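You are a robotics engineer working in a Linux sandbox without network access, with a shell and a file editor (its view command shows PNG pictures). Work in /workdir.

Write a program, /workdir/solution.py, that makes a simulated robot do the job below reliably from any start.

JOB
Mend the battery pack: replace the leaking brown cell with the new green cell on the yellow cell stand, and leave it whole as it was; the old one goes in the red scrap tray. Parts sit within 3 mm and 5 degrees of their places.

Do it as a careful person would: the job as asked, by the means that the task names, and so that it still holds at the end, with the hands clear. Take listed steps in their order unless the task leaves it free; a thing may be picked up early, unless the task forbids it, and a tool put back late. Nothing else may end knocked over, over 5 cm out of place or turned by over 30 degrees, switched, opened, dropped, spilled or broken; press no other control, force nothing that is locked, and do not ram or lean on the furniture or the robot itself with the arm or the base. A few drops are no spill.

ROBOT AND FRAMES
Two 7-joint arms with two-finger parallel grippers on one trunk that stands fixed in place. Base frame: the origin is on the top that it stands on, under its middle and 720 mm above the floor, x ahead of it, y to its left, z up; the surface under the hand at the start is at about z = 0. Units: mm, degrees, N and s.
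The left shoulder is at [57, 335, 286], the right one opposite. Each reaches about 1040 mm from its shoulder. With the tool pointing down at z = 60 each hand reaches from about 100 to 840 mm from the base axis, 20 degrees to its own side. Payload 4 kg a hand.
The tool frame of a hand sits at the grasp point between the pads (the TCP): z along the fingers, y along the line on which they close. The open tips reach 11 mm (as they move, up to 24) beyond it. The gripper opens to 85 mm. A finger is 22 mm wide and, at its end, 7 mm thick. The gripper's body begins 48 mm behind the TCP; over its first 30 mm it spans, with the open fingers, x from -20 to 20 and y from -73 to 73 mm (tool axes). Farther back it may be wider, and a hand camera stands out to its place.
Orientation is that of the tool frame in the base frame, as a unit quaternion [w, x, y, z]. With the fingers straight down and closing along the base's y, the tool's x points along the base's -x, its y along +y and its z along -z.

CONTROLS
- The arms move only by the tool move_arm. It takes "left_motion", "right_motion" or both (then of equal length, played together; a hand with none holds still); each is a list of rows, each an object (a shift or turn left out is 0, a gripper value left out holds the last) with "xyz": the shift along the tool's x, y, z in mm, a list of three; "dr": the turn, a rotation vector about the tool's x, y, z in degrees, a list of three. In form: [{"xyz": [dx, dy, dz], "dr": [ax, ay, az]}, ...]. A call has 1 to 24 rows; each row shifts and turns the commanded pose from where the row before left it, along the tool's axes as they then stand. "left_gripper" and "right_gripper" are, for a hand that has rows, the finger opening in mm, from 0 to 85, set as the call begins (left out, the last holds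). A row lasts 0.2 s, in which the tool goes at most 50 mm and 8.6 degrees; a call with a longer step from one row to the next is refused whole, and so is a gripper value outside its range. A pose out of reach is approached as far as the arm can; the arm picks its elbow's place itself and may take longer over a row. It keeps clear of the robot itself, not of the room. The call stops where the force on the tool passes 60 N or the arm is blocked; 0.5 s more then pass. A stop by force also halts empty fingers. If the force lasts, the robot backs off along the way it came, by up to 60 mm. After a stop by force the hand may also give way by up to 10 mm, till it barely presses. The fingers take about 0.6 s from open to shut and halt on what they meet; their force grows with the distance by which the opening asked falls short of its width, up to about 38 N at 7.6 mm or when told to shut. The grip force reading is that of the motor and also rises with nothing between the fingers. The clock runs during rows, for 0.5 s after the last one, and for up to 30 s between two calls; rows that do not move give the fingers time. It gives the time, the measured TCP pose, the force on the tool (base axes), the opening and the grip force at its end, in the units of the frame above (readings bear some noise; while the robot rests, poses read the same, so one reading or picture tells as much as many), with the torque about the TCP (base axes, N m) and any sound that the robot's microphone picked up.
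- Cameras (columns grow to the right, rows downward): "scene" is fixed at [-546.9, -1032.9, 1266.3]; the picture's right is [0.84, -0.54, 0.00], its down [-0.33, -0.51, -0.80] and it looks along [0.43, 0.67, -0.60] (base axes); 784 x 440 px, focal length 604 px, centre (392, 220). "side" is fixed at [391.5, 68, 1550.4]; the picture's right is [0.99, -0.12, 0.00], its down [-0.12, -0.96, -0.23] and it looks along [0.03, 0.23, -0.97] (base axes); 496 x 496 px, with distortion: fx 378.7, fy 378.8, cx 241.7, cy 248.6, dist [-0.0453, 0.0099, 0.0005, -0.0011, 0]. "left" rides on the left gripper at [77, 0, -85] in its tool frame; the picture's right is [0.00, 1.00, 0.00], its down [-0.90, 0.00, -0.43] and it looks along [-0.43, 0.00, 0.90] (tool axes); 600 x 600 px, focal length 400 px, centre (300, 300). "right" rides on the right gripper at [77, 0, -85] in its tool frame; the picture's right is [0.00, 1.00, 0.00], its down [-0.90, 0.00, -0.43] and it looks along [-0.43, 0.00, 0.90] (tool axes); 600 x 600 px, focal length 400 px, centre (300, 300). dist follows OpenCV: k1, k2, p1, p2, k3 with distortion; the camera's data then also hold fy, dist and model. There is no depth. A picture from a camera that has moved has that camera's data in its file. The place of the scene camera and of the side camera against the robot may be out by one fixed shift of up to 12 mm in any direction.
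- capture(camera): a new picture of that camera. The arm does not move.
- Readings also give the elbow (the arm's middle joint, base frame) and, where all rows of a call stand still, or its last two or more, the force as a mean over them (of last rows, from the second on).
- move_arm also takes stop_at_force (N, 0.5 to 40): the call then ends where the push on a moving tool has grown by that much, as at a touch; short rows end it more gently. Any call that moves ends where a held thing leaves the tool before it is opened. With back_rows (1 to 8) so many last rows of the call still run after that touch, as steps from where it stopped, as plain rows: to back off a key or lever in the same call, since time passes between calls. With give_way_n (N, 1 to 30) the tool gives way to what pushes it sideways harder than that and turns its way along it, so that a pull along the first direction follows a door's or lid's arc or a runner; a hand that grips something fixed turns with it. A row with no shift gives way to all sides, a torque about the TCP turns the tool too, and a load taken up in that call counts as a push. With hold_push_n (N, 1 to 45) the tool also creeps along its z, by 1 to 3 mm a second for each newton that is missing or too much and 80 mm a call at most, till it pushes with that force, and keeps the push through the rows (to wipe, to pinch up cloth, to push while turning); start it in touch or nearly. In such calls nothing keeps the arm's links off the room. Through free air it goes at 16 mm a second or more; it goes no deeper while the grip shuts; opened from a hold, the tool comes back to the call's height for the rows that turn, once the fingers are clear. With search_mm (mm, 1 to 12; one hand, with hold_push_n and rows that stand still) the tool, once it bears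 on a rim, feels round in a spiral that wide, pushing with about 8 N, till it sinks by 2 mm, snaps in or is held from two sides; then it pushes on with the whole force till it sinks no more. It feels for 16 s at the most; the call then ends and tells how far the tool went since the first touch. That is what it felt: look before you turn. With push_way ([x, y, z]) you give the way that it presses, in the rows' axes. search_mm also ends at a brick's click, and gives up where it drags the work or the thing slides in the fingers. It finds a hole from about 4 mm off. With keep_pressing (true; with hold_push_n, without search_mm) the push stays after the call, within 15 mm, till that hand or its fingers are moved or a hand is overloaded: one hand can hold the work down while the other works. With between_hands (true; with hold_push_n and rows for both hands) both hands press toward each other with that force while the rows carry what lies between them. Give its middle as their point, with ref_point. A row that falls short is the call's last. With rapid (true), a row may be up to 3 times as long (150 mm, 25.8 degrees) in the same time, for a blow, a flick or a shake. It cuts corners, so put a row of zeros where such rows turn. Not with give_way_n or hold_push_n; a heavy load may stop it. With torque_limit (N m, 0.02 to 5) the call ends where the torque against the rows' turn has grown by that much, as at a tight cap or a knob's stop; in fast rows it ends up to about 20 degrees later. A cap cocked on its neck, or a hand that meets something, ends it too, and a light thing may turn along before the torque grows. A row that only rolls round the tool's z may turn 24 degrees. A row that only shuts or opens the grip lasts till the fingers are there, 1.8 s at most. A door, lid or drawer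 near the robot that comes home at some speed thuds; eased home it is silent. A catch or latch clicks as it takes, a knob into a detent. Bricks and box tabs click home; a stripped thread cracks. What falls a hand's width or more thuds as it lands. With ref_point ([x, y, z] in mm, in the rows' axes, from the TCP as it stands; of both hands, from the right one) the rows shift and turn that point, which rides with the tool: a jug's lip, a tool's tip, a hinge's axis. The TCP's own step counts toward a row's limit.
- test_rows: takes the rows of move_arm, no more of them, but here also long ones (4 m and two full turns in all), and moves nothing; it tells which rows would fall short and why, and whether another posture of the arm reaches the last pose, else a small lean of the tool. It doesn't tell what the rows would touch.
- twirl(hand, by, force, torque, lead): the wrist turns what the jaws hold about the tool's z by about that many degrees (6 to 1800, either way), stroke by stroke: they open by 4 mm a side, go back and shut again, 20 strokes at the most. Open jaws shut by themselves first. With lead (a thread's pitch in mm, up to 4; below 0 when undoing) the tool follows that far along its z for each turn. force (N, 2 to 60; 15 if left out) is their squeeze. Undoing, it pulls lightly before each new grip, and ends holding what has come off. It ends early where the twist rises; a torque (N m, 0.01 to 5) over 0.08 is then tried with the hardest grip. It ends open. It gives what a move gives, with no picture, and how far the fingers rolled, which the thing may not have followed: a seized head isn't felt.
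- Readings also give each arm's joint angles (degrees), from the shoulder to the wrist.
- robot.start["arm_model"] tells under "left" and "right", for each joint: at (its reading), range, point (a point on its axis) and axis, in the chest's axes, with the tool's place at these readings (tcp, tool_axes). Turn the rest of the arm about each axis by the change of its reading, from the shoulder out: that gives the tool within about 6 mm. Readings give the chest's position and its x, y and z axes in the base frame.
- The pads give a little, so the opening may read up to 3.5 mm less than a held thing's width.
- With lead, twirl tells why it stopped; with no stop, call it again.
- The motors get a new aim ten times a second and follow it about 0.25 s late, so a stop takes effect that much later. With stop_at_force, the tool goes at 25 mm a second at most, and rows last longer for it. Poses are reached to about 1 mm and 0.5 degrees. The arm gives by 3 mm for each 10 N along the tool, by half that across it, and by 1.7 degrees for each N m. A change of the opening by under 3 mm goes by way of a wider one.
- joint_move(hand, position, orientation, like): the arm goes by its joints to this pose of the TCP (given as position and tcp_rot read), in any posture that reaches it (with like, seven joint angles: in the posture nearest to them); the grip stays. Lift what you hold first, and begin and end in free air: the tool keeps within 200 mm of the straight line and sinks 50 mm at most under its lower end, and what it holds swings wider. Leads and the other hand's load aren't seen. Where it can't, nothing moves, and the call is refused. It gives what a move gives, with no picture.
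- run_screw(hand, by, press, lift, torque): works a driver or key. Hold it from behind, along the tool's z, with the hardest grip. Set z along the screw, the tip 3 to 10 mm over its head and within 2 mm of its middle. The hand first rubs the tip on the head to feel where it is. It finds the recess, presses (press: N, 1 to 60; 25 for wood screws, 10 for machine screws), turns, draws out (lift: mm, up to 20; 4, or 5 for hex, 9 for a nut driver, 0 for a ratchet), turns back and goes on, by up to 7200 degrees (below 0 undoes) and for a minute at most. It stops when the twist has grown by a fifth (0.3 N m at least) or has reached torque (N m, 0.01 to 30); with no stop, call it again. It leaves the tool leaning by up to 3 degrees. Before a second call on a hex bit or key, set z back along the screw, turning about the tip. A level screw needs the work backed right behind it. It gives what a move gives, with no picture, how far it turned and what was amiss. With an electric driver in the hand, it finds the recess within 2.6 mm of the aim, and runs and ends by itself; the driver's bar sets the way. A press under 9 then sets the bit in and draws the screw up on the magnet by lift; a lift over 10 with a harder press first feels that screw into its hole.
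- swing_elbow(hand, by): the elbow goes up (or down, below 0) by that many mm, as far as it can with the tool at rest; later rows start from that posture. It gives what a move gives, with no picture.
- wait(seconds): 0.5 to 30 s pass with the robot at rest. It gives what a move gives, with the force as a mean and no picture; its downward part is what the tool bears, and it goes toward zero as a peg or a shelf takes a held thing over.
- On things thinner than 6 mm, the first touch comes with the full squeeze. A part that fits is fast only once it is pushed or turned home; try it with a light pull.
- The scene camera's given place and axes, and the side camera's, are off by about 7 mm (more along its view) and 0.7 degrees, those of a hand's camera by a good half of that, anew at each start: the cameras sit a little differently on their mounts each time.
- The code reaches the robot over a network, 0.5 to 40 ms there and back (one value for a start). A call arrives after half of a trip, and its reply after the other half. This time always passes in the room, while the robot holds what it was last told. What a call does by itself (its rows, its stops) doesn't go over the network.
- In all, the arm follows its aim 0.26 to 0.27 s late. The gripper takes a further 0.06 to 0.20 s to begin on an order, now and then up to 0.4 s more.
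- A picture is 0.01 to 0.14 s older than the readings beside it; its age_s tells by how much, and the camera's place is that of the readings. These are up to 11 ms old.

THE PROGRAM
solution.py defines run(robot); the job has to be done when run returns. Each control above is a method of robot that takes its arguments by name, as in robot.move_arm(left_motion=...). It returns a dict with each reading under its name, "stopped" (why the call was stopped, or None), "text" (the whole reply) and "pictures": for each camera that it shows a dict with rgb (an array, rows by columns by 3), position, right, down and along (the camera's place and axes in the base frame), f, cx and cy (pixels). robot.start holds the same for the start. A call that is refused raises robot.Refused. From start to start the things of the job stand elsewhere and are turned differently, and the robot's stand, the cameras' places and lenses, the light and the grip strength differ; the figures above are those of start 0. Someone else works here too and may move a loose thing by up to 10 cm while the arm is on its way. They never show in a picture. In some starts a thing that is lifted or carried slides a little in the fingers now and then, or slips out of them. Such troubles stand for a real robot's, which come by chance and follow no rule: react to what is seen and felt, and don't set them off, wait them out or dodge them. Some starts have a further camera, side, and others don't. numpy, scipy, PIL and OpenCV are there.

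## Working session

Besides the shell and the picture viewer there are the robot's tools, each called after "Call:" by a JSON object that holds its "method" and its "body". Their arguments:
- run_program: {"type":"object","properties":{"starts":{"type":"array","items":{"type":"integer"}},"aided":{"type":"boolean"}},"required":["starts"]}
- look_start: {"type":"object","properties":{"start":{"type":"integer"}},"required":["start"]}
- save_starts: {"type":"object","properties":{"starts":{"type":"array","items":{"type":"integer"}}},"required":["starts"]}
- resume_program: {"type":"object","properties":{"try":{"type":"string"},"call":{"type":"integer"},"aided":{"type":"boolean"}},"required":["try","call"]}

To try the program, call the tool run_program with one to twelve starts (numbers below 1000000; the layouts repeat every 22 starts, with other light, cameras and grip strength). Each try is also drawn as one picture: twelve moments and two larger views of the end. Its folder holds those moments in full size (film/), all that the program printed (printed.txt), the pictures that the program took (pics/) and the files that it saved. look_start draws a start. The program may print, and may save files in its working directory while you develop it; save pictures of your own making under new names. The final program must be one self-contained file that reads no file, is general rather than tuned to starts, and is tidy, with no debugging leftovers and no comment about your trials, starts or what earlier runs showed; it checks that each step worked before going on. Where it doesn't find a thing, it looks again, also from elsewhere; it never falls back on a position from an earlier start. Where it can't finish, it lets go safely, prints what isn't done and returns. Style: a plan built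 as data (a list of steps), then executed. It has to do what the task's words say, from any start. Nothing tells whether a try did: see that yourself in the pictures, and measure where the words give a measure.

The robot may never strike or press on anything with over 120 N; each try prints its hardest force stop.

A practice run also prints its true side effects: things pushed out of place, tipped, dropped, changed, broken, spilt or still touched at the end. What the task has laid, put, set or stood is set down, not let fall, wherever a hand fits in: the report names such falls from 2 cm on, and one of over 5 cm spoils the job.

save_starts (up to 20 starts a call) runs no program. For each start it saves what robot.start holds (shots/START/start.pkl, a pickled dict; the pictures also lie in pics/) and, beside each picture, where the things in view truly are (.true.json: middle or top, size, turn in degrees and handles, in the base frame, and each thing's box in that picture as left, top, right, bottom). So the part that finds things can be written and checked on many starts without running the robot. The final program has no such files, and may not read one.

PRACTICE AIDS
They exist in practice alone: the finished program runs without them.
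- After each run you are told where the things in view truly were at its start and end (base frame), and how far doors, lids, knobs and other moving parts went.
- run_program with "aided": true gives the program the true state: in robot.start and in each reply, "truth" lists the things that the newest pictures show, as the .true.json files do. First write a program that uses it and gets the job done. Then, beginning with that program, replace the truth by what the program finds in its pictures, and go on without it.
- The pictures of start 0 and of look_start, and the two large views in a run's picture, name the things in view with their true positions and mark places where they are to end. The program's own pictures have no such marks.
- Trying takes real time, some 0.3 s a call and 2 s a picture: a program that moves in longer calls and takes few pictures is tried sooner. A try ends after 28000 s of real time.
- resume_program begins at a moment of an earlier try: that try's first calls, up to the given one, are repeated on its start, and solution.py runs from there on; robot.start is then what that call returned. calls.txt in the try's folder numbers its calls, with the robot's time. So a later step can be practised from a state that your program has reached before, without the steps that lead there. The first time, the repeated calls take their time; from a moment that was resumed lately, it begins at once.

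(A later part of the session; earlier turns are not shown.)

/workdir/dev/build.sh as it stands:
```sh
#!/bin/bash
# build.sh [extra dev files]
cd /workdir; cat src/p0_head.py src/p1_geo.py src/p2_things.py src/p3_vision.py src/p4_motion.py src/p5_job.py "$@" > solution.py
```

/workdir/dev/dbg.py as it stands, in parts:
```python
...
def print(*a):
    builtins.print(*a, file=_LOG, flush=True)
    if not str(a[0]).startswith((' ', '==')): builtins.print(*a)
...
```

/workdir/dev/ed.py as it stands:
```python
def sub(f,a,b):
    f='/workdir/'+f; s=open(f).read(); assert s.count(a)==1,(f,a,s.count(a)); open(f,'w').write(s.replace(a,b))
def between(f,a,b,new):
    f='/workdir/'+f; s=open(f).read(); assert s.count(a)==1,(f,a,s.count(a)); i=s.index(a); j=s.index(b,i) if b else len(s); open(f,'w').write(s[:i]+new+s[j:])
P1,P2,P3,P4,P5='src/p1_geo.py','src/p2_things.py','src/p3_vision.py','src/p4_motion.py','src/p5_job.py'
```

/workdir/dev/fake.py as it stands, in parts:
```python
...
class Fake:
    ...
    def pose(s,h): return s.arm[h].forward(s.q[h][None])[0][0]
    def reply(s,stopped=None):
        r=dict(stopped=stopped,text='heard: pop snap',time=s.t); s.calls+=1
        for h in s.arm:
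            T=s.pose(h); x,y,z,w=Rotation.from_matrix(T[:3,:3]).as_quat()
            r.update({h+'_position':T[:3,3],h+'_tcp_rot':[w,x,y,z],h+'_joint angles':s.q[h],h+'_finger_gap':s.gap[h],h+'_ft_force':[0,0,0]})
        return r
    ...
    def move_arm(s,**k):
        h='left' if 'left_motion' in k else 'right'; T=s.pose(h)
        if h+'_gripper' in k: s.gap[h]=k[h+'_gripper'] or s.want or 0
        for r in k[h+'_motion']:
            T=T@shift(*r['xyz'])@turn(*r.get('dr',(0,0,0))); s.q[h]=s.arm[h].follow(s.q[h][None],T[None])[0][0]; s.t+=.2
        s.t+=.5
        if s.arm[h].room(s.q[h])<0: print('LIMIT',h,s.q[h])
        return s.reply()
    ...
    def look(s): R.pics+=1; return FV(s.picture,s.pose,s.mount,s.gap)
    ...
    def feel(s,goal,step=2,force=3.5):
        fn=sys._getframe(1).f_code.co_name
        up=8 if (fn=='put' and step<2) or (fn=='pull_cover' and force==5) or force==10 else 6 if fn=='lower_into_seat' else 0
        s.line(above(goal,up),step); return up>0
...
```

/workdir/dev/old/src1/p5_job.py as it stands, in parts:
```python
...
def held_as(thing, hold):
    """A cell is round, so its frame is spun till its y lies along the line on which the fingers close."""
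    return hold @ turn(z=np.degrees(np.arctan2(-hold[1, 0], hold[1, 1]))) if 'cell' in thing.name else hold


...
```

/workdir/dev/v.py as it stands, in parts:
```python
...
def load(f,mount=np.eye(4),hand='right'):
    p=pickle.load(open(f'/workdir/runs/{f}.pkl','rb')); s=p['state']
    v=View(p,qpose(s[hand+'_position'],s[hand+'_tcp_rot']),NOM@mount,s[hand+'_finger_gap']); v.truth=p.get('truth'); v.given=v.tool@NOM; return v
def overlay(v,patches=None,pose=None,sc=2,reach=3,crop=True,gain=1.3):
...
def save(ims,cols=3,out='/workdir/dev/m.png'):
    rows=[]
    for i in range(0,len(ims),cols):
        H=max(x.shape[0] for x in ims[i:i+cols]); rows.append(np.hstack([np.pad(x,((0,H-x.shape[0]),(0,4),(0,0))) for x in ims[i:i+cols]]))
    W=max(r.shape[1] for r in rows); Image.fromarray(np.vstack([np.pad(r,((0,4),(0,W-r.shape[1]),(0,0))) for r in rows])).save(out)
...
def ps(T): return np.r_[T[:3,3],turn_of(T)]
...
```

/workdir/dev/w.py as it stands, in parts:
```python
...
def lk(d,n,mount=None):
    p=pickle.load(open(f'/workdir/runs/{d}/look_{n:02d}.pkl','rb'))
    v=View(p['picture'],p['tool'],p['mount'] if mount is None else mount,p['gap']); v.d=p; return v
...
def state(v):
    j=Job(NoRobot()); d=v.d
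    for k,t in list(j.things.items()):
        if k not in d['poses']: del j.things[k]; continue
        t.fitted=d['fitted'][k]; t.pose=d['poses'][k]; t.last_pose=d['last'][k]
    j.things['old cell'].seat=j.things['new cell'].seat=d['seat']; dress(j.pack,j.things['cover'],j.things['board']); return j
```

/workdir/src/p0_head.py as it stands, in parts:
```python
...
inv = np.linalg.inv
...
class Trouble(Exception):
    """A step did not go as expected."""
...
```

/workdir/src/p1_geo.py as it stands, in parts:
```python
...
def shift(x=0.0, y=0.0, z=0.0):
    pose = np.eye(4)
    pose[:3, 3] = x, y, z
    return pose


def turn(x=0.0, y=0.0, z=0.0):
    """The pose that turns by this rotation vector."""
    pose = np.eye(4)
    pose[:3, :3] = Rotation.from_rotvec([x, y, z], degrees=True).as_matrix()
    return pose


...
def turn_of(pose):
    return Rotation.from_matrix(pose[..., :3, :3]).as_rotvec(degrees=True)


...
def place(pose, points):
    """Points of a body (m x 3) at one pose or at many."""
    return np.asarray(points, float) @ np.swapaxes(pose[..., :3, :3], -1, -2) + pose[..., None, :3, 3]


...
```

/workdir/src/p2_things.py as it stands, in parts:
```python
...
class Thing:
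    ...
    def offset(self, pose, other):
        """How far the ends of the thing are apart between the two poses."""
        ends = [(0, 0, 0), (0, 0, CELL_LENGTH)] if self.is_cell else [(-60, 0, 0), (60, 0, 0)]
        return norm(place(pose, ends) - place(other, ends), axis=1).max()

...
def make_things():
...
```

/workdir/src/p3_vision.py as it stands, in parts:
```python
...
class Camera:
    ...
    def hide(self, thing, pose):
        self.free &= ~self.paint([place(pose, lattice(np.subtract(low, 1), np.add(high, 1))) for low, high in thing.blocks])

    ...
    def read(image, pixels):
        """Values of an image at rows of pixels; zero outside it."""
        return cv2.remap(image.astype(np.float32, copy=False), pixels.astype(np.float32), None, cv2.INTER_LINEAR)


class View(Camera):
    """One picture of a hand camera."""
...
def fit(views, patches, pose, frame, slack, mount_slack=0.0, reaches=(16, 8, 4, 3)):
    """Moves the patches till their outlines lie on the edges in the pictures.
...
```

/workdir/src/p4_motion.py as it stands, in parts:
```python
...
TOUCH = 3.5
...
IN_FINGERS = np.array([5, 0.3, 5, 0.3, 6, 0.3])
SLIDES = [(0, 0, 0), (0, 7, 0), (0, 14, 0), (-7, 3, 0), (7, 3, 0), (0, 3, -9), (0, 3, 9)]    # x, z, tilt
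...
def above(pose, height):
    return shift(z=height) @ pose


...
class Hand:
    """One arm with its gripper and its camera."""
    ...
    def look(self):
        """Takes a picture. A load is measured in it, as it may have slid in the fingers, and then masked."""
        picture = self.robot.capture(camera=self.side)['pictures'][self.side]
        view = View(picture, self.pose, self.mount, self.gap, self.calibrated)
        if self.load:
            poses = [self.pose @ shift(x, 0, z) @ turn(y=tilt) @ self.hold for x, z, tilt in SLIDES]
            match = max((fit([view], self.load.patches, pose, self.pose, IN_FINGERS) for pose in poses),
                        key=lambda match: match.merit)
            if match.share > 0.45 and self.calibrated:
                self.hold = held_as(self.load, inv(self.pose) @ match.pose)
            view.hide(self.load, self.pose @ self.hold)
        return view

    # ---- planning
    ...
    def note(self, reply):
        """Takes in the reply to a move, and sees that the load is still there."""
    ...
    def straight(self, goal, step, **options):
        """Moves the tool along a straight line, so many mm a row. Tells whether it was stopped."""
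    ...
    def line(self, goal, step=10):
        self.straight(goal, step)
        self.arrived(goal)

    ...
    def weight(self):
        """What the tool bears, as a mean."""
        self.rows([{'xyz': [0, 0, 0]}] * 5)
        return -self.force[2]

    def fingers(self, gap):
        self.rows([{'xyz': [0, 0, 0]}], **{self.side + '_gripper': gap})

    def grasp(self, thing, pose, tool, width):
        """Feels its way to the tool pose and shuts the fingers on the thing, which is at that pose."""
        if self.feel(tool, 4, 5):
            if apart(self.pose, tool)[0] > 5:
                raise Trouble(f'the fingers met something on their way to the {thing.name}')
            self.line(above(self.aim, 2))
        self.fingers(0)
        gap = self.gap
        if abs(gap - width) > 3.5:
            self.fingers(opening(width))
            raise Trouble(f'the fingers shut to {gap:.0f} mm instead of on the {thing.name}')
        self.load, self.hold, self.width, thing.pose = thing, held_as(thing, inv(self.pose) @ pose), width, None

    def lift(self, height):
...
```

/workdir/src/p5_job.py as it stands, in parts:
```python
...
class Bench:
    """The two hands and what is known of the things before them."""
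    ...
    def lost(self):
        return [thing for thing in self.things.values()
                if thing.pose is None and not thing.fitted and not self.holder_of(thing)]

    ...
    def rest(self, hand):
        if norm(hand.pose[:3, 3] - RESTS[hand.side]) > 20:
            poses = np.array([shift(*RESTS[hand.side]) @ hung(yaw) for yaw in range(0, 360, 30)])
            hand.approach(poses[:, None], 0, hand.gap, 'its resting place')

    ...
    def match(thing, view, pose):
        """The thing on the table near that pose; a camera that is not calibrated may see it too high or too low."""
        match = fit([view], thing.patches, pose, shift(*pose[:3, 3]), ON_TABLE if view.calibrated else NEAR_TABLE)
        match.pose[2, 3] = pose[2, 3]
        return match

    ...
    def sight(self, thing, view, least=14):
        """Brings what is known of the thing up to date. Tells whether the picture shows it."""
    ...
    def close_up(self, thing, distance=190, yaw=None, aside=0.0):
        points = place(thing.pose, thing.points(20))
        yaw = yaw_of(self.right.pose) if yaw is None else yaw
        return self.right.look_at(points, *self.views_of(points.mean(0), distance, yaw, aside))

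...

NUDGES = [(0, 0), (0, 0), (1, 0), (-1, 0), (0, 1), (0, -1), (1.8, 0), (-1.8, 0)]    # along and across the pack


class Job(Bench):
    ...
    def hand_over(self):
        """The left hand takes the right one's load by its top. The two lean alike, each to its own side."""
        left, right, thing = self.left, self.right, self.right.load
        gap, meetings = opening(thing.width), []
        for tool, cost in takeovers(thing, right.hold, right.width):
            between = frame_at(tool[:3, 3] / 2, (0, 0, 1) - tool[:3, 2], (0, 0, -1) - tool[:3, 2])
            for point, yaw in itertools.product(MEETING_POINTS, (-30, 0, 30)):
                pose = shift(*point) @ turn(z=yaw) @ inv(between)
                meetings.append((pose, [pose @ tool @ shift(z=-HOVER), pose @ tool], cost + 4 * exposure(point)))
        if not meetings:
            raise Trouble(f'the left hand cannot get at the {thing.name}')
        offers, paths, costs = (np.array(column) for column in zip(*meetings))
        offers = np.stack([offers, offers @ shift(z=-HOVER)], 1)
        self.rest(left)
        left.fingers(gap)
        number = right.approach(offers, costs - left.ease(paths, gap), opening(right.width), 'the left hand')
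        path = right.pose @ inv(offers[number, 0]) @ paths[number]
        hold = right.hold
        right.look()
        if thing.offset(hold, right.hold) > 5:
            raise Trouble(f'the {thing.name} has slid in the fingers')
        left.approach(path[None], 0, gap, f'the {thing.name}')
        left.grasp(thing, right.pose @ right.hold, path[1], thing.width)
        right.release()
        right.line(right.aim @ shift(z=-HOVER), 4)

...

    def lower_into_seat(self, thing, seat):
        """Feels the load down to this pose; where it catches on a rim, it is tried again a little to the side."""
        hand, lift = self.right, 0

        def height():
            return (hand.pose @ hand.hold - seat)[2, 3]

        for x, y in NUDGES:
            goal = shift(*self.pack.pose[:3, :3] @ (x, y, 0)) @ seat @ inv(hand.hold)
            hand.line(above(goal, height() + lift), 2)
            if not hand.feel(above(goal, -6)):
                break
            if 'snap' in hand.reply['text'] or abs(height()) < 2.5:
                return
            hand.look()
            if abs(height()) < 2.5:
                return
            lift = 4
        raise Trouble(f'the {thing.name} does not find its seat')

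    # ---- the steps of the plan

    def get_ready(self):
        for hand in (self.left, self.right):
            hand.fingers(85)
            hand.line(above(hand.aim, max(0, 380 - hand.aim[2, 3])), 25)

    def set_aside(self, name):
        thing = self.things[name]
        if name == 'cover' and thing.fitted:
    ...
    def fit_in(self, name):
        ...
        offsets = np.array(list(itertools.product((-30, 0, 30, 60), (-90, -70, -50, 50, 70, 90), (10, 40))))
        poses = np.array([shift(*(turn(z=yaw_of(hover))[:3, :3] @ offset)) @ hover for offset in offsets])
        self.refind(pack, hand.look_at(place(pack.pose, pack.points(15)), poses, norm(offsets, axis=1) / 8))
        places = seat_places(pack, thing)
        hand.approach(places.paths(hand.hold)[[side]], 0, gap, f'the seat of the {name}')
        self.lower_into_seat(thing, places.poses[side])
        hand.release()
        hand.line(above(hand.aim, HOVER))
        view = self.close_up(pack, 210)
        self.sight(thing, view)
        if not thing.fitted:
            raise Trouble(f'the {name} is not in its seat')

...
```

```bash
cd /workdir && grep -A22 -m1 'probe new cell 0 0' runs/031_start61/log.txt | cut -c1-200 | head -24; grep 'probe' runs/031_start61/log.txt | cut -c1-230; ls runs/031_start61 | grep under
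```

```text
  probe new cell 0 0 before [ 0.8 -0.  29.4  0. ] after [ 0.1  0.1 19.5  0. ] touch False F [-0.4  0.1 -0.2] T [ -6.2 -12.7   0. ] pressed [ 0.1  0.1 19.3  0. ]
    time: 241.8
left_position: [380.6, 640.0, 399.9]
left_tcp_rot: [0.002, 0.501, 0.866, -0.001]
left_ft_force: [0.0, 0.2, -0.7]
left_mean force: [0.16, 0.13, -0.43]
left_ft_torque: [0.0, -0.01, -0.04]
left_finger_gap: 66.3
left_finger_force: 0.0
left_joint angles: [-43.6, 18.4, 1.2, 67.2, -0.6, 94.5, -75.2]
left_elbow: [152.7, 422.6, 688.2]
right_position: [124.8, 153.7, 88.1]
right_tcp_rot: [0.001, 0.816, 0.579, -0.001]
right_ft_force: [-0.6, -0.4, -1.4]
right_mean force: [0.29, 0.46, -0.57]
right_ft_torque: [-0.01, 0.0, -0.01]
right_finger_gap: 17.9
right_finger_force: 34.7
right_joint angles: [80.8, 38.6, -2.2, 95.2, 1.8, 46.4, -13.1]
right_elbow: [106.0, -71.0, 612.8]
right joints allow a turn about the tool's z of: [180.0, -240.0]
chest position: [-0.0, 0.2, 285.7]
chest axes: [[1.0, 0.0, 0.0], [0.0, 1.0, 0.0], [0.0, 0.0, 1.0]]
  probe new cell 0 0 before [ 0.8 -0.  29.4  0. ] after [ 0.1  0.1 19.5  0. ] touch False F [-0.4  0.1 -0.2] T [ -6.2 -12.7   0. ] pressed [ 0.1  0.1 19.3  0. ]
  probe new cell 0.8 0 before [ 1.2  0.4 29.5  0. ] after [ 0.8 -0.  19.6  0. ] touch False F [-0.1 -0.1 -0.1] T [-12.7   6.2  40. ] pressed [ 0.7  0.2 19.7  0. ]
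  probe new cell 1.6 0 before [ 1.8  0.7 30.4  0. ] after [ 1.7  0.1 19.9  0. ] touch False F [-0.1 -0.1 -0.1] T [-31.6  -0.4  30. ] pressed [ 1.7  0.1 20.2  0. ]
  probe new cell 2.4 0 before [ 2.1  0.1 31.1  0. ] after [ 3.2  0.4 20.1  0. ] touch False F [-0.3 -0.1 -0.1] T [12.3 25.5  0. ] pressed [ 3.2  0.6 20.1  0. ]
  probe new cell 3.2 0 before [ 3.5  0.9 31.6  0. ] after [ 3.4  0.5 20.9  0. ] touch False F [-0.2  0.2 -0.3] T [ 5.8 44.3 40. ] pressed [ 3.4  0.5 21.1  0. ]
  probe new cell -0.8 0 before [-0.3 -0.6 30.6  0. ] after [-0.9 -0.1 25.4  0. ] touch True F [0.3 0.2 3.1] T [15.2 47.6 30. ] pressed [-1.1  0.3 25.4  0. ]
  probe new cell -1.6 0 before [-1.6  0.4 29.3  0. ] after [-2.1 -0.4 25.5  0. ] touch True F [ 0.7 -0.2  3.1] T [  0.   0. -40.] pressed [-1.3  0.6 25.6  0. ]
  probe new cell -2.4 0 before [-0.6  0.8 30.7  0. ] after [-1.1  0.6 25.6  0. ] touch True F [0.5 0.1 3.3] T [  6.2  12.7 -10. ] pressed [-1.2  0.5 25.6  0. ]
  probe new cell -3.2 0 before [-2.7 -0.2 30.4  0. ] after [-3.7 -0.2 25.6  0. ] touch True F [0.4 0.3 3. ] T [-0.4 31.6 40. ] pressed [-3.8 -0.3 25.6  0. ]
  probe new cell 0 0.8 before [-0.5  0.8 30.1  0. ] after [-0.   1.  24.2  0. ] touch True F [-0.2  0.1 -0.3] T [-15.6 -16.  -30. ] pressed [-0.   0.9 22.9  0. ]
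  probe new cell 0 1.6 before [-0.1  1.3 28.7  0. ] after [ 0.9  1.5 19.2  0. ] touch False F [ 0.   0.3 -0.3] T [ 44.3  -5.8 -60. ] pressed [ 0.9  1.5 19.5  0. ]
  probe new cell 0 2.4 before [ 0.2  3.  30.5  0. ] after [ 0.8  2.3 19.9  0. ] touch False F [-0.3 -0.1  0.3] T [  6.2  12.7 -40. ] pressed [ 0.8  2.3 19.7  0. ]
  probe new cell 0 -0.8 before [ 0.3  0.1 30.7  0. ] after [ 0.2 -0.5 19.2  0. ] touch False F [-0.4 -0.   0.2] T [-34.5 -22.6  10. ] pressed [-0.1 -0.4 19.6  0. ]
  probe new cell 0 -1.6 before [ 0.5 -1.9 29.9  0. ] after [ 0.2 -1.2 23.7  0. ] touch True F [-0.1 -0.3 -0. ] T [53.4 29.1 50. ] pressed [ 0.3 -1.2 22.3  0. ]
  probe new cell 0 -2.4 before [-0.1 -2.4 29.6  0. ] after [ 0.1 -2.3 19.6  0. ] touch False F [-0.   0.3 -0.1] T [ 32.4 -62.8 -10. ] pressed [ 0.1 -2.3 19.8  0. ]
  probe cover 0 0 before [-0.2 -0.7 45.2 -0.2  0.1  0.2] after [ 0.1 -0.1 40.8 -0.3  0.3  0.3] touch True F [ 0.7 -0.2  3.2] T [-42.8 176.   40. ] pressed [-0.  -0.1 41.  -0.   0.2 -0.2]
  probe cover 0.8 0 before [ 0.3 -0.2 46.7  0.  -0.2 -0.3] after [-0.3 -0.3 41.4  0.  -0.  -0.3] touch True F [0.5 0.3 3.2] T [-33.4 179.4  10. ] pressed [ 0.5 -0.2 41.6  0.4 -0.2 -0.3]
  probe cover 1.6 0 before [ 2.1  0.7 47.   0.4 -0.6 -0.3] after [ 2.4  0.6 41.9  0.4 -0.6 -0.3] touch True F [ 0.2 -0.1  2.6] T [ -1.8 180.3  40. ] pressed [ 1.9  0.5 41.6  0.4 -0.2 -0.3]
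  probe cover 2.4 0 before [ 3.3  0.2 47.1 -0.2  0.3  0.6] after [ 2.1 -0.1 40.6 -0.1  0.5  0.5] touch True F [ 0.2 -1.   3.1] T [-45.3 153.8  50. ] pressed [ 1.7  0.2 40.2 -0.3  0.8  0.6]
  probe cover 3.2 0 before [ 3.6  0.3 46.  -0.2 -0.1 -0.1] after [ 3.  -0.  40.7 -0.3  0.3 -0.1] touch True F [0.5 0.4 3.4] T [ 30.6 266.6 -30. ] pressed [ 3.   0.1 40.7  0.1  0.3 -0.1]
  probe cover -0.8 0 before [-0.8  0.4 45.9  0.1 -0.2 -0.1] after [-0.3  0.2 35.6  0.1 -0.2  0.1] touch False F [-0.   0.1  0.1] T [-15.4 -16.2 -20. ] pressed [-0.4  0.2 36.   0.1 -0.2 -0.1]
  probe cover -1.6 0 before [-0.5 -0.5 47.2  0.  -0.7 -0. ] after [-0.2  0.4 35.6  0.  -0.7 -0. ] touch False F [-0.1  0.1  0.1] T [ -8.5 -35.   20. ] pressed [-0.3  0.1 35.9  0.  -0.7 -0. ]
  probe cover -2.4 0 before [-2.  -0.1 46.8  0.  -0.7 -0. ] after [-1.7 -0.2 36.3  0.  -0.7 -0. ] touch False F [-0.   0.  -0.2] T [-47.8  14.5  20. ] pressed [-2.  -0.3 36.4  0.  -0.6 -0.1]
  probe cover -3.2 0 before [-2.2 -0.  47.1  0.  -0.7 -0. ] after [-3.3 -0.5 39.  -0.  -0.8 -0.1] touch True F [0.2 0.2 3.4] T [  31.7 -233.2   20. ] pressed [-3.4 -0.4 39.1  0.1 -0.8 -0.1]
  probe cover 0 1 before [ 0.3  1.1 45.7  0.2  0.1 -0.1] after [ 0.9  2.1 34.9  0.2  0.1 -0.1] touch False F [ 0.1 -0.3  0. ] T [ 21.3  29.1 -20. ] pressed [ 0.8  2.  35.3  0.2  0.1 -0.1]
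  probe cover 0 2 before [ 1.   2.6 46.9  0.2  0.1 -0.1] after [ 0.4  2.7 40.3  0.1  0.3 -0.1] touch True F [-0.1 -0.   0.4] T [ 29.9 -53.   50. ] pressed [ 0.4  2.4 39.2  0.1  0.3 -0.1]
  probe cover 0 3 before [ 0.4  2.7 47.3  0.  -0.2 -0.1] after [ 1.2  2.7 34.6  0.  -0.2 -0.1] touch False F [-0.1 -0.2  0.1] T [ 29.9 -53.   40. ] pressed [ 0.9  3.  35.   0.  -0.2 -0.1]
  probe cover 0 4 before [ 0.6  3.1 46.4  0.  -0.2 -0.1] after [ 1.1  3.6 35.3  0.  -0.2 -0.1] touch False F [-0.   0.3  0.2] T [34.2 23.1 20. ] pressed [ 1.   3.7 35.6  0.  -0.2 -0.1]
  probe cover 0 -1 before [ 0.6 -1.3 45.4  0.  -0.2 -0.1] after [ 0.8 -1.3 35.   0.  -0.2 -0.1] touch False F [0.1 0.1 0. ] T [12.  25.6 50. ] pressed [ 0.7 -1.4 35.4  0.  -0.2 -0.1]
  probe cover 0 -2 before [ 0.4 -2.8 46.3  0.  -0.2 -0.1] after [ 0.4 -2.6 35.4  0.  -0.2 -0.1] touch False F [-0.1 -0.2 -0.1] T [ -6.  -12.8 -30. ] pressed [ 0.4 -2.6 35.2  0.  -0.2 -0.1]
  probe cover 0 -3 before [ 0.2 -3.8 46.4  0.  -0.2 -0.1] after [ 0.4 -3.2 35.9  0.  -0.2 -0.1] touch False F [ 0.  -0.1  0.2] T [-9.4 -3.4 10. ] pressed [ 0.3 -3.5 36.3  0.  -0.2 -0.1]
  probe cover 0 -4 before [-0.  -4.7 46.7  0.  -0.2 -0.1] after [ 1.  -4.  35.8  0.  -0.2 -0.1] touch False F [-0.4 -0.  -0. ] T [  6.8 -18.8 -20. ] pressed [ 0.8 -4.1 36.2  0.  -0.2 -0.1]
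```

```bash
cd /workdir && cat > dev/t.py <<'E'
exec(open('/workdir/dev/w.py').read())
ims=[]
for d,n in [('030_start61',33),('030_start61',34),('030_start60',33),('030_start12',12),('030_start10',48),('030_start4',53)]:
    v=lk(d,n); j=state(v); t=j.things['cover']
    T=v.d['tool']
    m=max((fit([v],t.patches,T@shift(x,0,z)@turn(y=k)@v.d['hold'],T,IN_FINGERS) for x,z,k in SLIDES),key=lambda m:m.merit)
    print(d,n,round(m.share,2),ps(inv(T)@m.pose))
    ims.append(overlay(v,t.patches,m.pose,sc=2,gain=1.6)[:800])
save(ims,3)
E
python dev/t.py
```

```text
030_start61 33 0.63 [  -1.1   -0.1   56.7 -179.8   -0.    -1.1]
030_start61 34 0.7 [  -2.5   -0.    56.5 -179.9   -0.    -0.2]
030_start60 33 0.42 [ -1.1   0.3  55.5 179.7  -0.1   1.5]
030_start12 12 0.58 [-30.3   0.6  52.8   0.4 167.9  -0.2]
030_start10 48 0.72 [  -1.4   -0.6   77.7 -179.5    0.    -0.4]
030_start4 53 0.87 [-23.9   0.   64.5 178.7   0.6 -19.8]
```

View /workdir/dev/m.png

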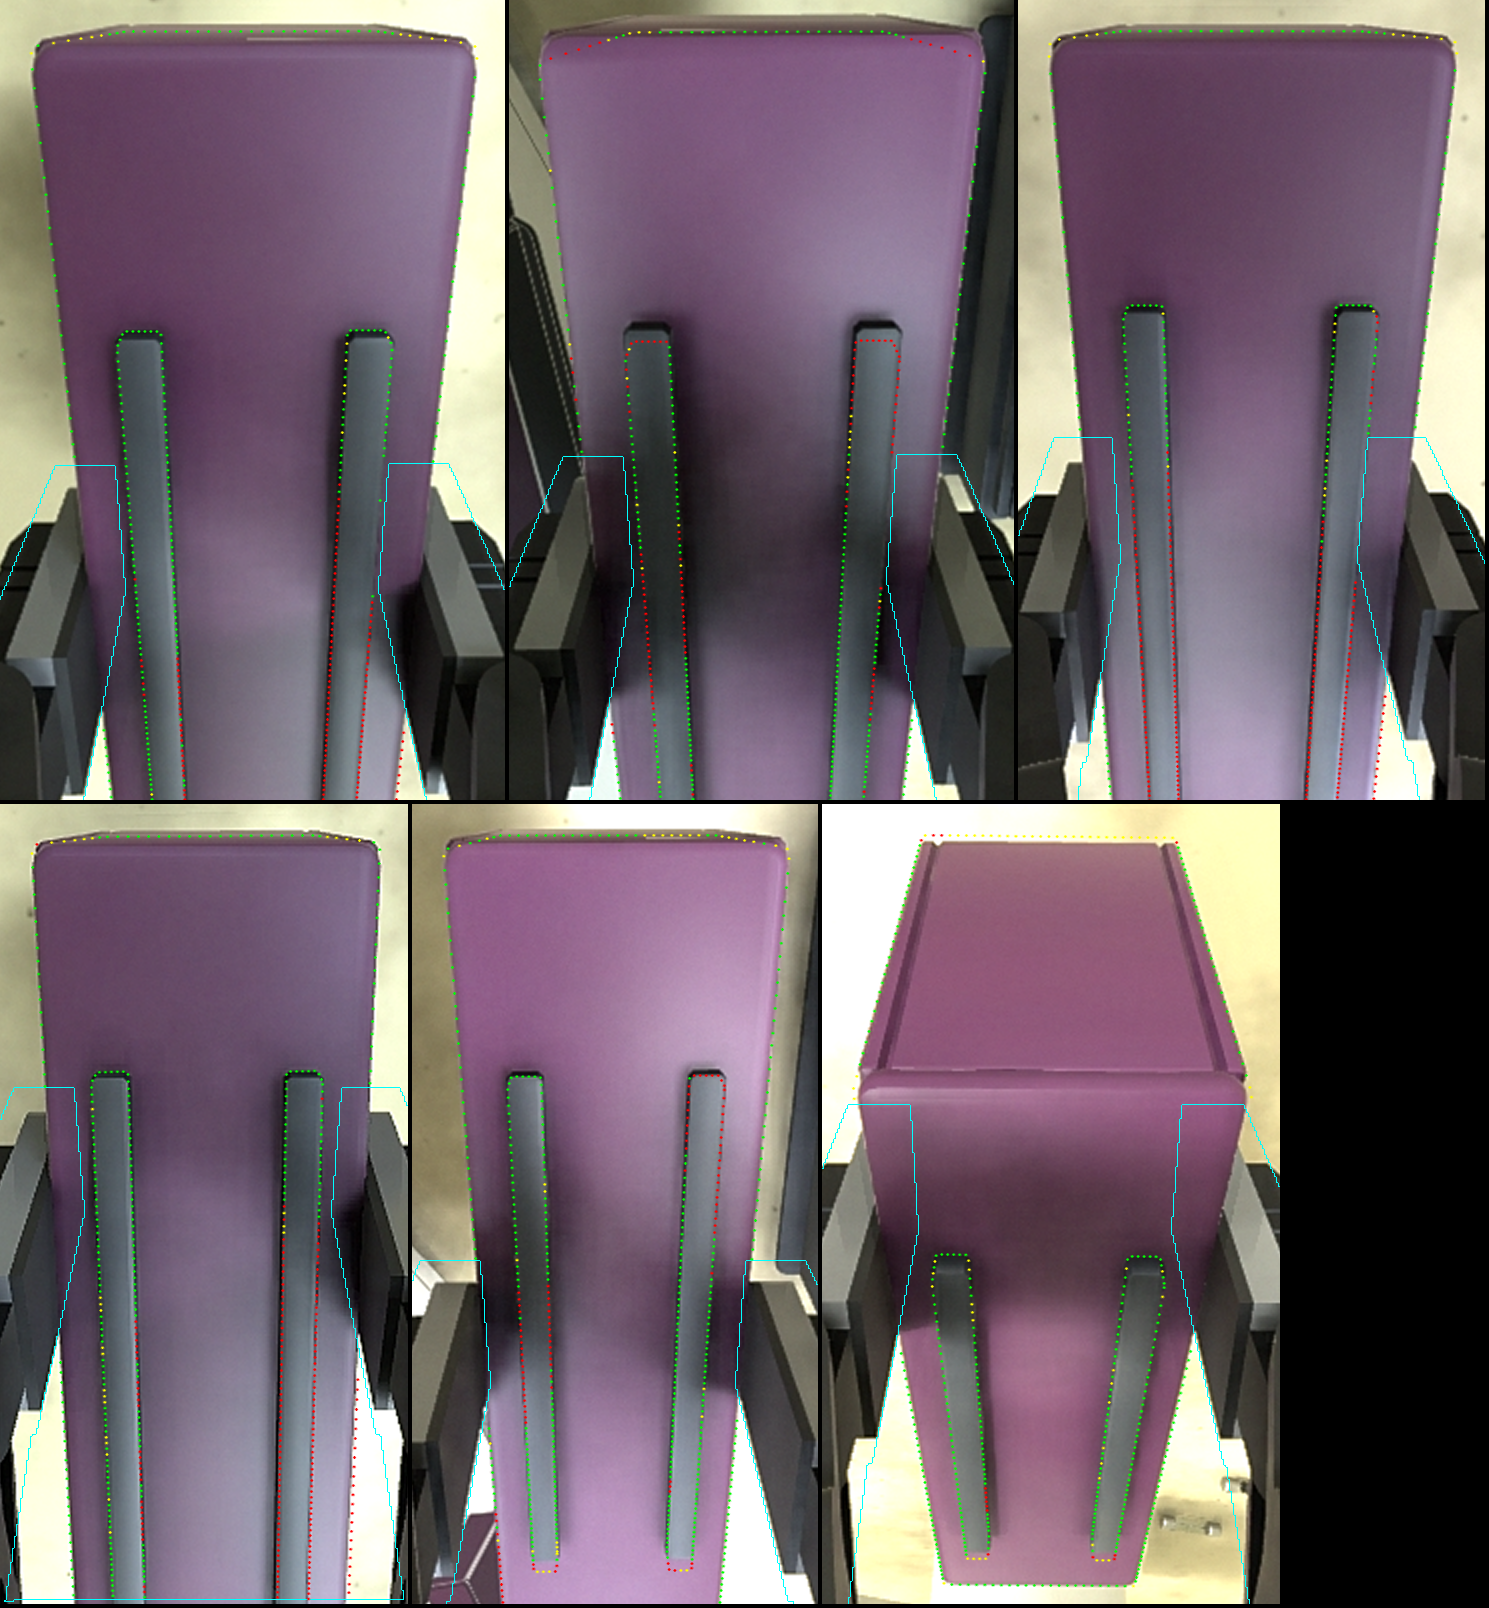

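```bash
cd /workdir && cat > dev/t.py <<'E'
exec(open('/workdir/dev/w.py').read())
import itertools
res=[]
for f in sorted(glob.glob('/workdir/runs/0[23][02358]_*/look_*.pkl')):
    p=pickle.load(open(f,'rb'))
    if not p.get('load') or 'cell' not in p['load'] or '030_start10' in f and int(f[-6:-4])>25 or '030_start4/' in f and int(f[-6:-4])>24: continue
    v=View(p['picture'],p['tool'],p['mount'],p['gap']); t=make_things()[p['load']]; T=p['tool']
    m=max((fit([v],t.patches,T@shift(x,0,z)@turn(y=k)@p['hold'],T,IN_FINGERS) for x,z,k in SLIDES),key=lambda m:m.merit)
    res.append((m.share,f,m,v,t,t.offset(m.pose,T@p['hold'])))
res.sort(key=lambda r:r[0])
print([(round(r[0],2),round(r[5],1)) for r in res])
print('y',np.round([(inv(r[3].tool)@r[2].pose@shift(z=55))[1,3] for r in res],1))
ims=[overlay(v,t.patches,m.pose,sc=3,gain=1.5) for s,f,m,v,t,o in res[:14]]
print([r[1][14:] for r in res[:14]])
save(ims,7)
E
python dev/t.py
```

```text
[(np.float64(0.52), np.float64(0.1)), (np.float64(0.56), np.float64(0.8)), (np.float64(0.58), np.float64(0.8)), (np.float64(0.59), np.float64(4.5)), (np.float64(0.6), np.float64(0.9)), (np.float64(0.61), np.float64(1.0)), (np.float64(0.61), np.float64(0.8)), (np.float64(0.61), np.float64(0.8)), (np.float64(0.62), np.float64(0.7)), (np.float64(0.62), np.float64(0.3)), (np.float64(0.63), np.float64(8.2)), (np.float64(0.63), np.float64(0.4)), (np.float64(0.63), np.float64(0.9)), (np.float64(0.63), np.float64(1.4)), (np.float64(0.63), np.float64(0.9)), (np.float64(0.64), np.float64(0.8)), (np.float64(0.64), np.float64(2.1)), (np.float64(0.64), np.float64(2.9)), (np.float64(0.64), np.float64(0.7)), (np.float64(0.65), np.float64(3.4)), (np.float64(0.65), np.float64(0.5)), (np.float64(0.66), np.float64(1.1)), (np.float64(0.66), np.float64(0.3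)), (np.float64(0.66), np.float64(0.4)), (np.float64(0.66), np.float64(0.4)), (np.float64(0.66), np.float64(1.7)), (np.float64(0.66), np.float64(1.0)), (np.float64(0.67), np.float64(0.4)), (np.float64(0.67), np.float64(0.4)), (np.float64(0.67), np.float64(0.8)), (np.float64(0.67), np.float64(0.3)), (np.float64(0.67), np.float64(1.3)), (np.float64(0.67), np.float64(0.7)), (np.float64(0.68), np.float64(1.0)), (np.float64(0.68), np.float64(1.5)), (np.float64(0.68), np.float64(1.5)), (np.float64(0.68), np.float64(0.1)), (np.float64(0.69), np.float64(0.6)), (np.float64(0.69), np.float64(0.7)), (np.float64(0.69), np.float64(1.2)), (np.float64(0.7), np.float64(12.5)), (np.float64(0.7), np.float64(0.8)), (np.float64(0.7), np.float64(0.4)), (np.float64(0.71), np.float64(1.1)), (np.float64(0.72), np.float64(0.6)), (np.float64(0.72), np.float64(0.2)), (np.float64(0.73), np.float64(1.6)), (np.float64(0.73), np.float64(1.4)), (np.float64(0.74), np.float64(2.5)), (np.float64(0.74), np.float64(1.7)), (np.float64(0.74), np.float64(0.3)), (np.float64(0.74), np.float64(1.3)), (np.float64(0.75), np.float64(0.2)), (np.float64(0.75), np.float64(1.0)), (np.float64(0.76), np.float64(0.5)), (np.float64(0.76), np.float64(0.9)), (np.float64(0.76), np.float64(2.0)), (np.float64(0.76), np.float64(1.0)), (np.float64(0.77), np.float64(0.5)), (np.float64(0.78), np.float64(1.3)), (np.float64(0.78), np.float64(0.6)), (np.float64(0.79), np.float64(1.2)), (np.float64(0.79), np.float64(0.3)), (np.float64(0.8), np.float64(0.7)), (np.float64(0.8), np.float64(0.7)), (np.float64(0.8), np.float64(0.4)), (np.float64(0.8), np.float64(0.6)), (np.float64(0.81), np.float64(0.1)), (np.float64(0.83), np.float64(11.5)), (np.float64(0.83), np.float64(0.2)), (np.float64(0.85), np.float64(0.5)), (np.float64(0.85), np.float64(1.2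)), (np.float64(0.86), np.float64(0.4)), (np.float64(0.86), np.float64(1.1)), (np.float64(0.87), np.float64(1.6)), (np.float64(0.87), np.float64(0.4)), (np.float64(0.88), np.float64(1.5)), (np.float64(0.89), np.float64(0.2)), (np.float64(0.89), np.float64(1.1)), (np.float64(0.9), np.float64(1.0)), (np.float64(0.9), np.float64(2.0)), (np.float64(0.9), np.float64(2.3)), (np.float64(0.93), np.float64(0.8)), (np.float64(0.93), np.float64(0.1)), (np.float64(0.94), np.float64(5.3)), (np.float64(0.94), np.float64(1.2)), (np.float64(0.95), np.float64(1.1)), (np.float64(0.95), np.float64(7.9)), (np.float64(0.97), np.float64(0.9)), (np.float64(1.0), np.float64(1.4)), (np.float64(1.0), np.float64(0.8))]
y [ 0.1 -0.  -0.2 -0.2  0.   0.  -0.   0.2 -0.1  0.1 -0.1 -0.1  0.1 -0.  -0.2  0.3 -0.3 -0.1 -0.  -0.  -0.   0.  -0.  -0.1  0.3  0.1  0.  -0.2  0.1  0.3 -0.   0.3  0.1  0.2 -0.1  0.   0.4 -0.1  0.2
  0.   0.1  0.2 -0.1  0.2  0.1  0.2 -0.1  0.2  0.  -0.1 -0.2  0.   0.2  0.1 -0.   0.1  0.1 -0.2 -0.2 -0.1 -0.   0.2  0.2  0.2  0.1  0.1 -0.2  0.2 -0.1  0.1  0.3 -0.3  0.1  0.3  0.1 -0.   0.5  0.
 -0.3  0.1  0.1  0.1 -0.3  0.1  0.2 -0.   0.1  0.1  0.1  0.1  0. ]
['030_start12/look_32.pkl', '025_start55/look_16.pkl', '025_start45/look_21.pkl', '025_start47/look_16.pkl', '025_start60/look_17.pkl', '022_start7/look_20.pkl', '030_start10/look_19.pkl', '030_start60/look_18.pkl', '023_start32/look_17.pkl', '030_start60/look_19.pkl', '023_start35/look_16.pkl', '025_start46/look_23.pkl', '030_start12/look_19.pkl', '023_start36/look_16.pkl']
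```

View /workdir/dev/m.png

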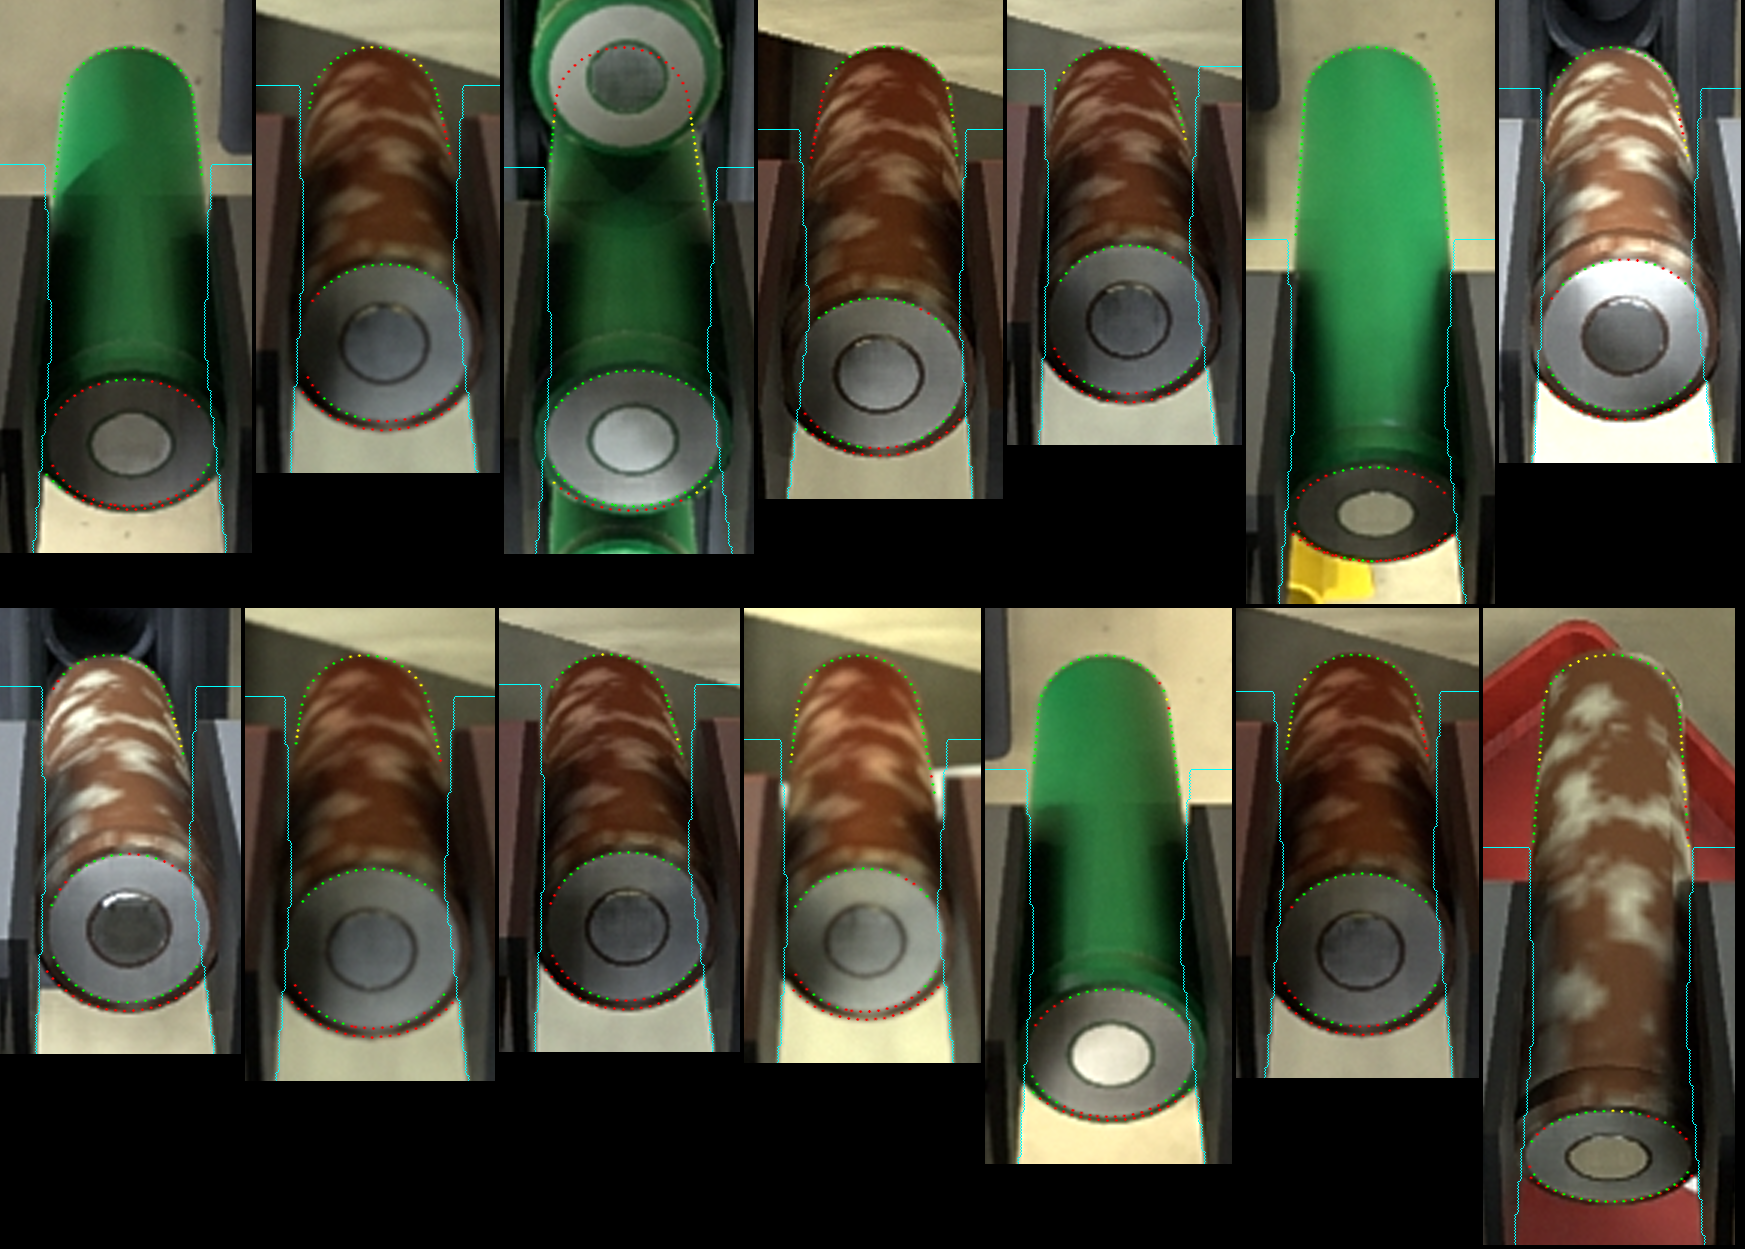

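```bash
cd /workdir && mkdir -p dev/old/src4 && cp src/* dev/old/src4/ && cat > dev/t.py <<'E'
exec(open('/workdir/dev/ed.py').read())
sub(P4,'''            if match.share > 0.45 and self.calibrated:
                self.hold = held_as(self.load, inv(self.pose) @ match.pose)
            view.hide(self.load, self.pose @ self.hold)
        return view
''','''            hold, doubt = inv(self.pose) @ match.pose, 7 - 6 * match.share
            if self.calibrated and match.share > 0.45 and self.load.offset(hold, self.hold) > doubt:
                self.hold = held_as(self.load, hold)
            view.hide(self.load, self.pose @ self.hold)
        return view

    def has_slid(self):
        """Looks whether the load has slid far in the fingers."""
        hold = self.hold
        self.look()
        return self.load.offset(hold, self.hold) > 4
''')
sub(P4,'''        self.load, self.hold, self.width, thing.pose = thing, held_as(thing, inv(self.pose) @ pose), width, None
''','''        miss = inv(self.pose) @ tool
        centred = shift(miss[0, 3], 0, miss[2, 3]) @ turn(y=turn_of(miss)[1]) @ inv(tool) @ pose
        self.load, self.hold, self.width, thing.pose = thing, held_as(thing, centred), width, None
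''')
sub(P4,'''    def fingers(self, gap):''','''    def bearing(self):
        """Presses lightly on what the load has met, and tells from the torque above which point that is."""
        self.straight(above(self.aim, -1.5), 1)
        push = max(-self.weight(), 2)
        return self.pose[:3, 3] + np.cross((0, 0, 1000), self.reply[self.side + '_ft_torque']) / push

    def fingers(self, gap):''')
sub(P5,'''        hold = right.hold
        right.look()
        if thing.offset(hold, right.hold) > 5:
''','''        if right.has_slid():
''')
sub(P5,'''NUDGES = [(0, 0), (0, 0), (1, 0), (-1, 0), (0, 1), (0, -1), (1.8, 0), (-1.8, 0)]    # along and across the pack
''','''NUDGES = [(0, 0, 0), (0, 0, 0), (1.7, 0, 0), (-1.7, 0, 0), (0, 1.7, 0), (0, -1.7, 0)]    # in the frame of the pack
''')
between(P5,'    def lower_into_seat(self','    # ---- the steps of the plan','''    def lower_into_seat(self, thing, seat):
        """Feels the load down to this pose. Where it catches, it is tried again a little to the side.

        The cover catches with an end wall on the board, and so has to go towards the end that bears.
        """
        hand, lift, along = self.right, 0, 0
        force, slack = (7, 18) if thing.is_cell else (TOUCH, 5)

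        def height():
            return (hand.pose @ hand.hold - seat)[2, 3]

        for nudge in NUDGES:
            goal = shift(*self.pack.pose[:3, :3] @ ((along, 0, 0) if along else nudge)) @ seat @ inv(hand.hold)
            hand.line(above(goal, height() + lift), 2)
            if not hand.feel(above(goal, -6), 2, force):
                break
            if 'snap' in hand.reply['text'] or height() < slack:
                return
            slid = not thing.is_cell and hand.has_slid()
            if height() < slack:
                return
            if slid:
                raise Trouble(f'the {thing.name} has slid in the fingers')
            if thing.name == 'cover':
                along += place(inv(self.pack.pose), [hand.bearing()])[0, 0] / 50
            lift = 5
        raise Trouble(f'the {thing.name} does not find its seat')

''')
sub(P5,'''        view = self.close_up(pack, 210)
        self.sight(thing, view)
''','''        view = self.close_up(pack, 210)
        self.sight(pack, view, 60)
        self.sight(thing, view)
''')
E
python dev/t.py; grep -n "def recover" -A16 src/p5_job.py
```

```text
670:    def recover(self):
671-        """Frees the hands, and finds what has been lost."""
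672-        for hand in (self.left, self.right):
673-            hand.shunned += [hand.goal] * (hand.goal is not None)
674-            if hand.load and hand.load.fitted:
675-                hand.release()
676-        for hand in (self.left, self.right, self.left):
677-            hand.back_off(200)
678-        if not self.left.load:
679-            self.rest(self.left)
680-        if self.lost():
681-            self.survey(1)
682-
683-    def let_go(self):
684-        """Sets down what is still held, and takes the hands away."""
685-        for hand in (self.left, self.right):
686-            if hand.load:
```

```bash
cd /workdir && cat > dev/t.py <<'E'
exec(open('/workdir/dev/ed.py').read())
sub(P5,'''        if not self.left.load:
            self.rest(self.left)
        if self.lost():
''','''        if not self.left.load:
            self.rest(self.left)
        if not self.right.load:
            self.pack.pose = None
        if self.lost():
''')
sub(P5,'''"""Frees the hands, and finds what has been lost."""''','''"""Frees the hands, and finds what has been lost, and the pack too, which may have been pushed."""''')
E
python dev/t.py
cat > dev/mkdrop.py <<'E'
# mkdrop.py "{start: [(name, nth carry, hop number (0 = right after the lift), turn about tool x, about tool y, dz), ...]}"
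import sys,pickle
cfg=eval(sys.argv[1]); table={}
for s,c in cfg.items():
    st=pickle.load(open(f'/workdir/shots/{s}/start.pkl','rb')); table[round(st['left_position'][0]+st['right_position'][1])]=c
assert len(table)==len(cfg)
open('/workdir/dev/drop.py','w').write('\n_TABLE = %r\n'%table+'''
_D = dict(cfg=[], carries={}, hops=0)
_init2 = Bench.__init__
def init2(self, robot):
    key = robot.start['left_position'][0] + robot.start['right_position'][1]
    k = min(_TABLE, key=lambda k: abs(k - key)); _D['cfg'] = list(_TABLE[k]); print('  drops', _D['cfg'], k, key); _init2(self, robot)
Bench.__init__ = init2
def _maybe(hand):
    if not hand.load: return
    for c in _D['cfg']:
        name, nth, hop, rx, ry, dz = c
        if name == hand.load.name and nth == _D['carries'].get(name) and hop <= _D['hops']:
            _D['cfg'].remove(c); R = hand.robot.robot; s = hand.side
            if dz: R.move_arm(**{s + '_motion': [{'xyz': (hand.pose[2, :3] * dz / 6).tolist()}] * 6})
            n = int(np.hypot(rx, ry) / 6) + 1
            R.move_arm(**{s + '_motion': [{'dr': [rx / n, ry / n, 0]}] * n})
            R.move_arm(**{s + '_motion': [{'xyz': [0, 0, 0]}] * 5, s + '_gripper': 85})
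            R.move_arm(**{s + '_motion': [{'dr': [-rx / n, -ry / n, 0]}] * n})
            if dz < 0: R.move_arm(**{s + '_motion': [{'xyz': (-hand.pose[2, :3] * dz / 6).tolist()}] * 6})
            print('  DROPPED', c, (hand.pose @ hand.hold)[:3, 3])
            hand.note(R.move_arm(**{s + '_motion': [{'xyz': [0, 0, 0]}], s + '_gripper': 0}))
_lift2 = Hand.lift
def lift2(self, height):
    _D['carries'][self.load.name] = _D['carries'].get(self.load.name, 0) + 1; _D['hops'] = 0
    _lift2(self, height); _maybe(self)
Hand.lift = lift2
_hop2 = Hand.hop
def hop2(self, q):
    ok = _hop2(self, q)
    if self.load: _D['hops'] += 1; _maybe(self)
    return ok
Hand.hop = hop2
''')
E
python dev/mkdrop.py "{0:[('cover',1,2,0,0,0)], 1:[('board',1,1,0,0,0),('old cell',1,2,0,0,0)], 3:[('new cell',1,1,0,0,20),('cover',2,2,35,0,0)], 5:[('board',2,1,50,0,40)]}" && dev/build.sh dev/dbg.py dev/drop.py
```

```text
Traceback (most recent call last):
  File "/workdir/dev/mkdrop.py", line 6, in <module>
    assert len(table)==len(cfg)
           ^^^^^^^^^^^^^^^^^^^^
AssertionError
```

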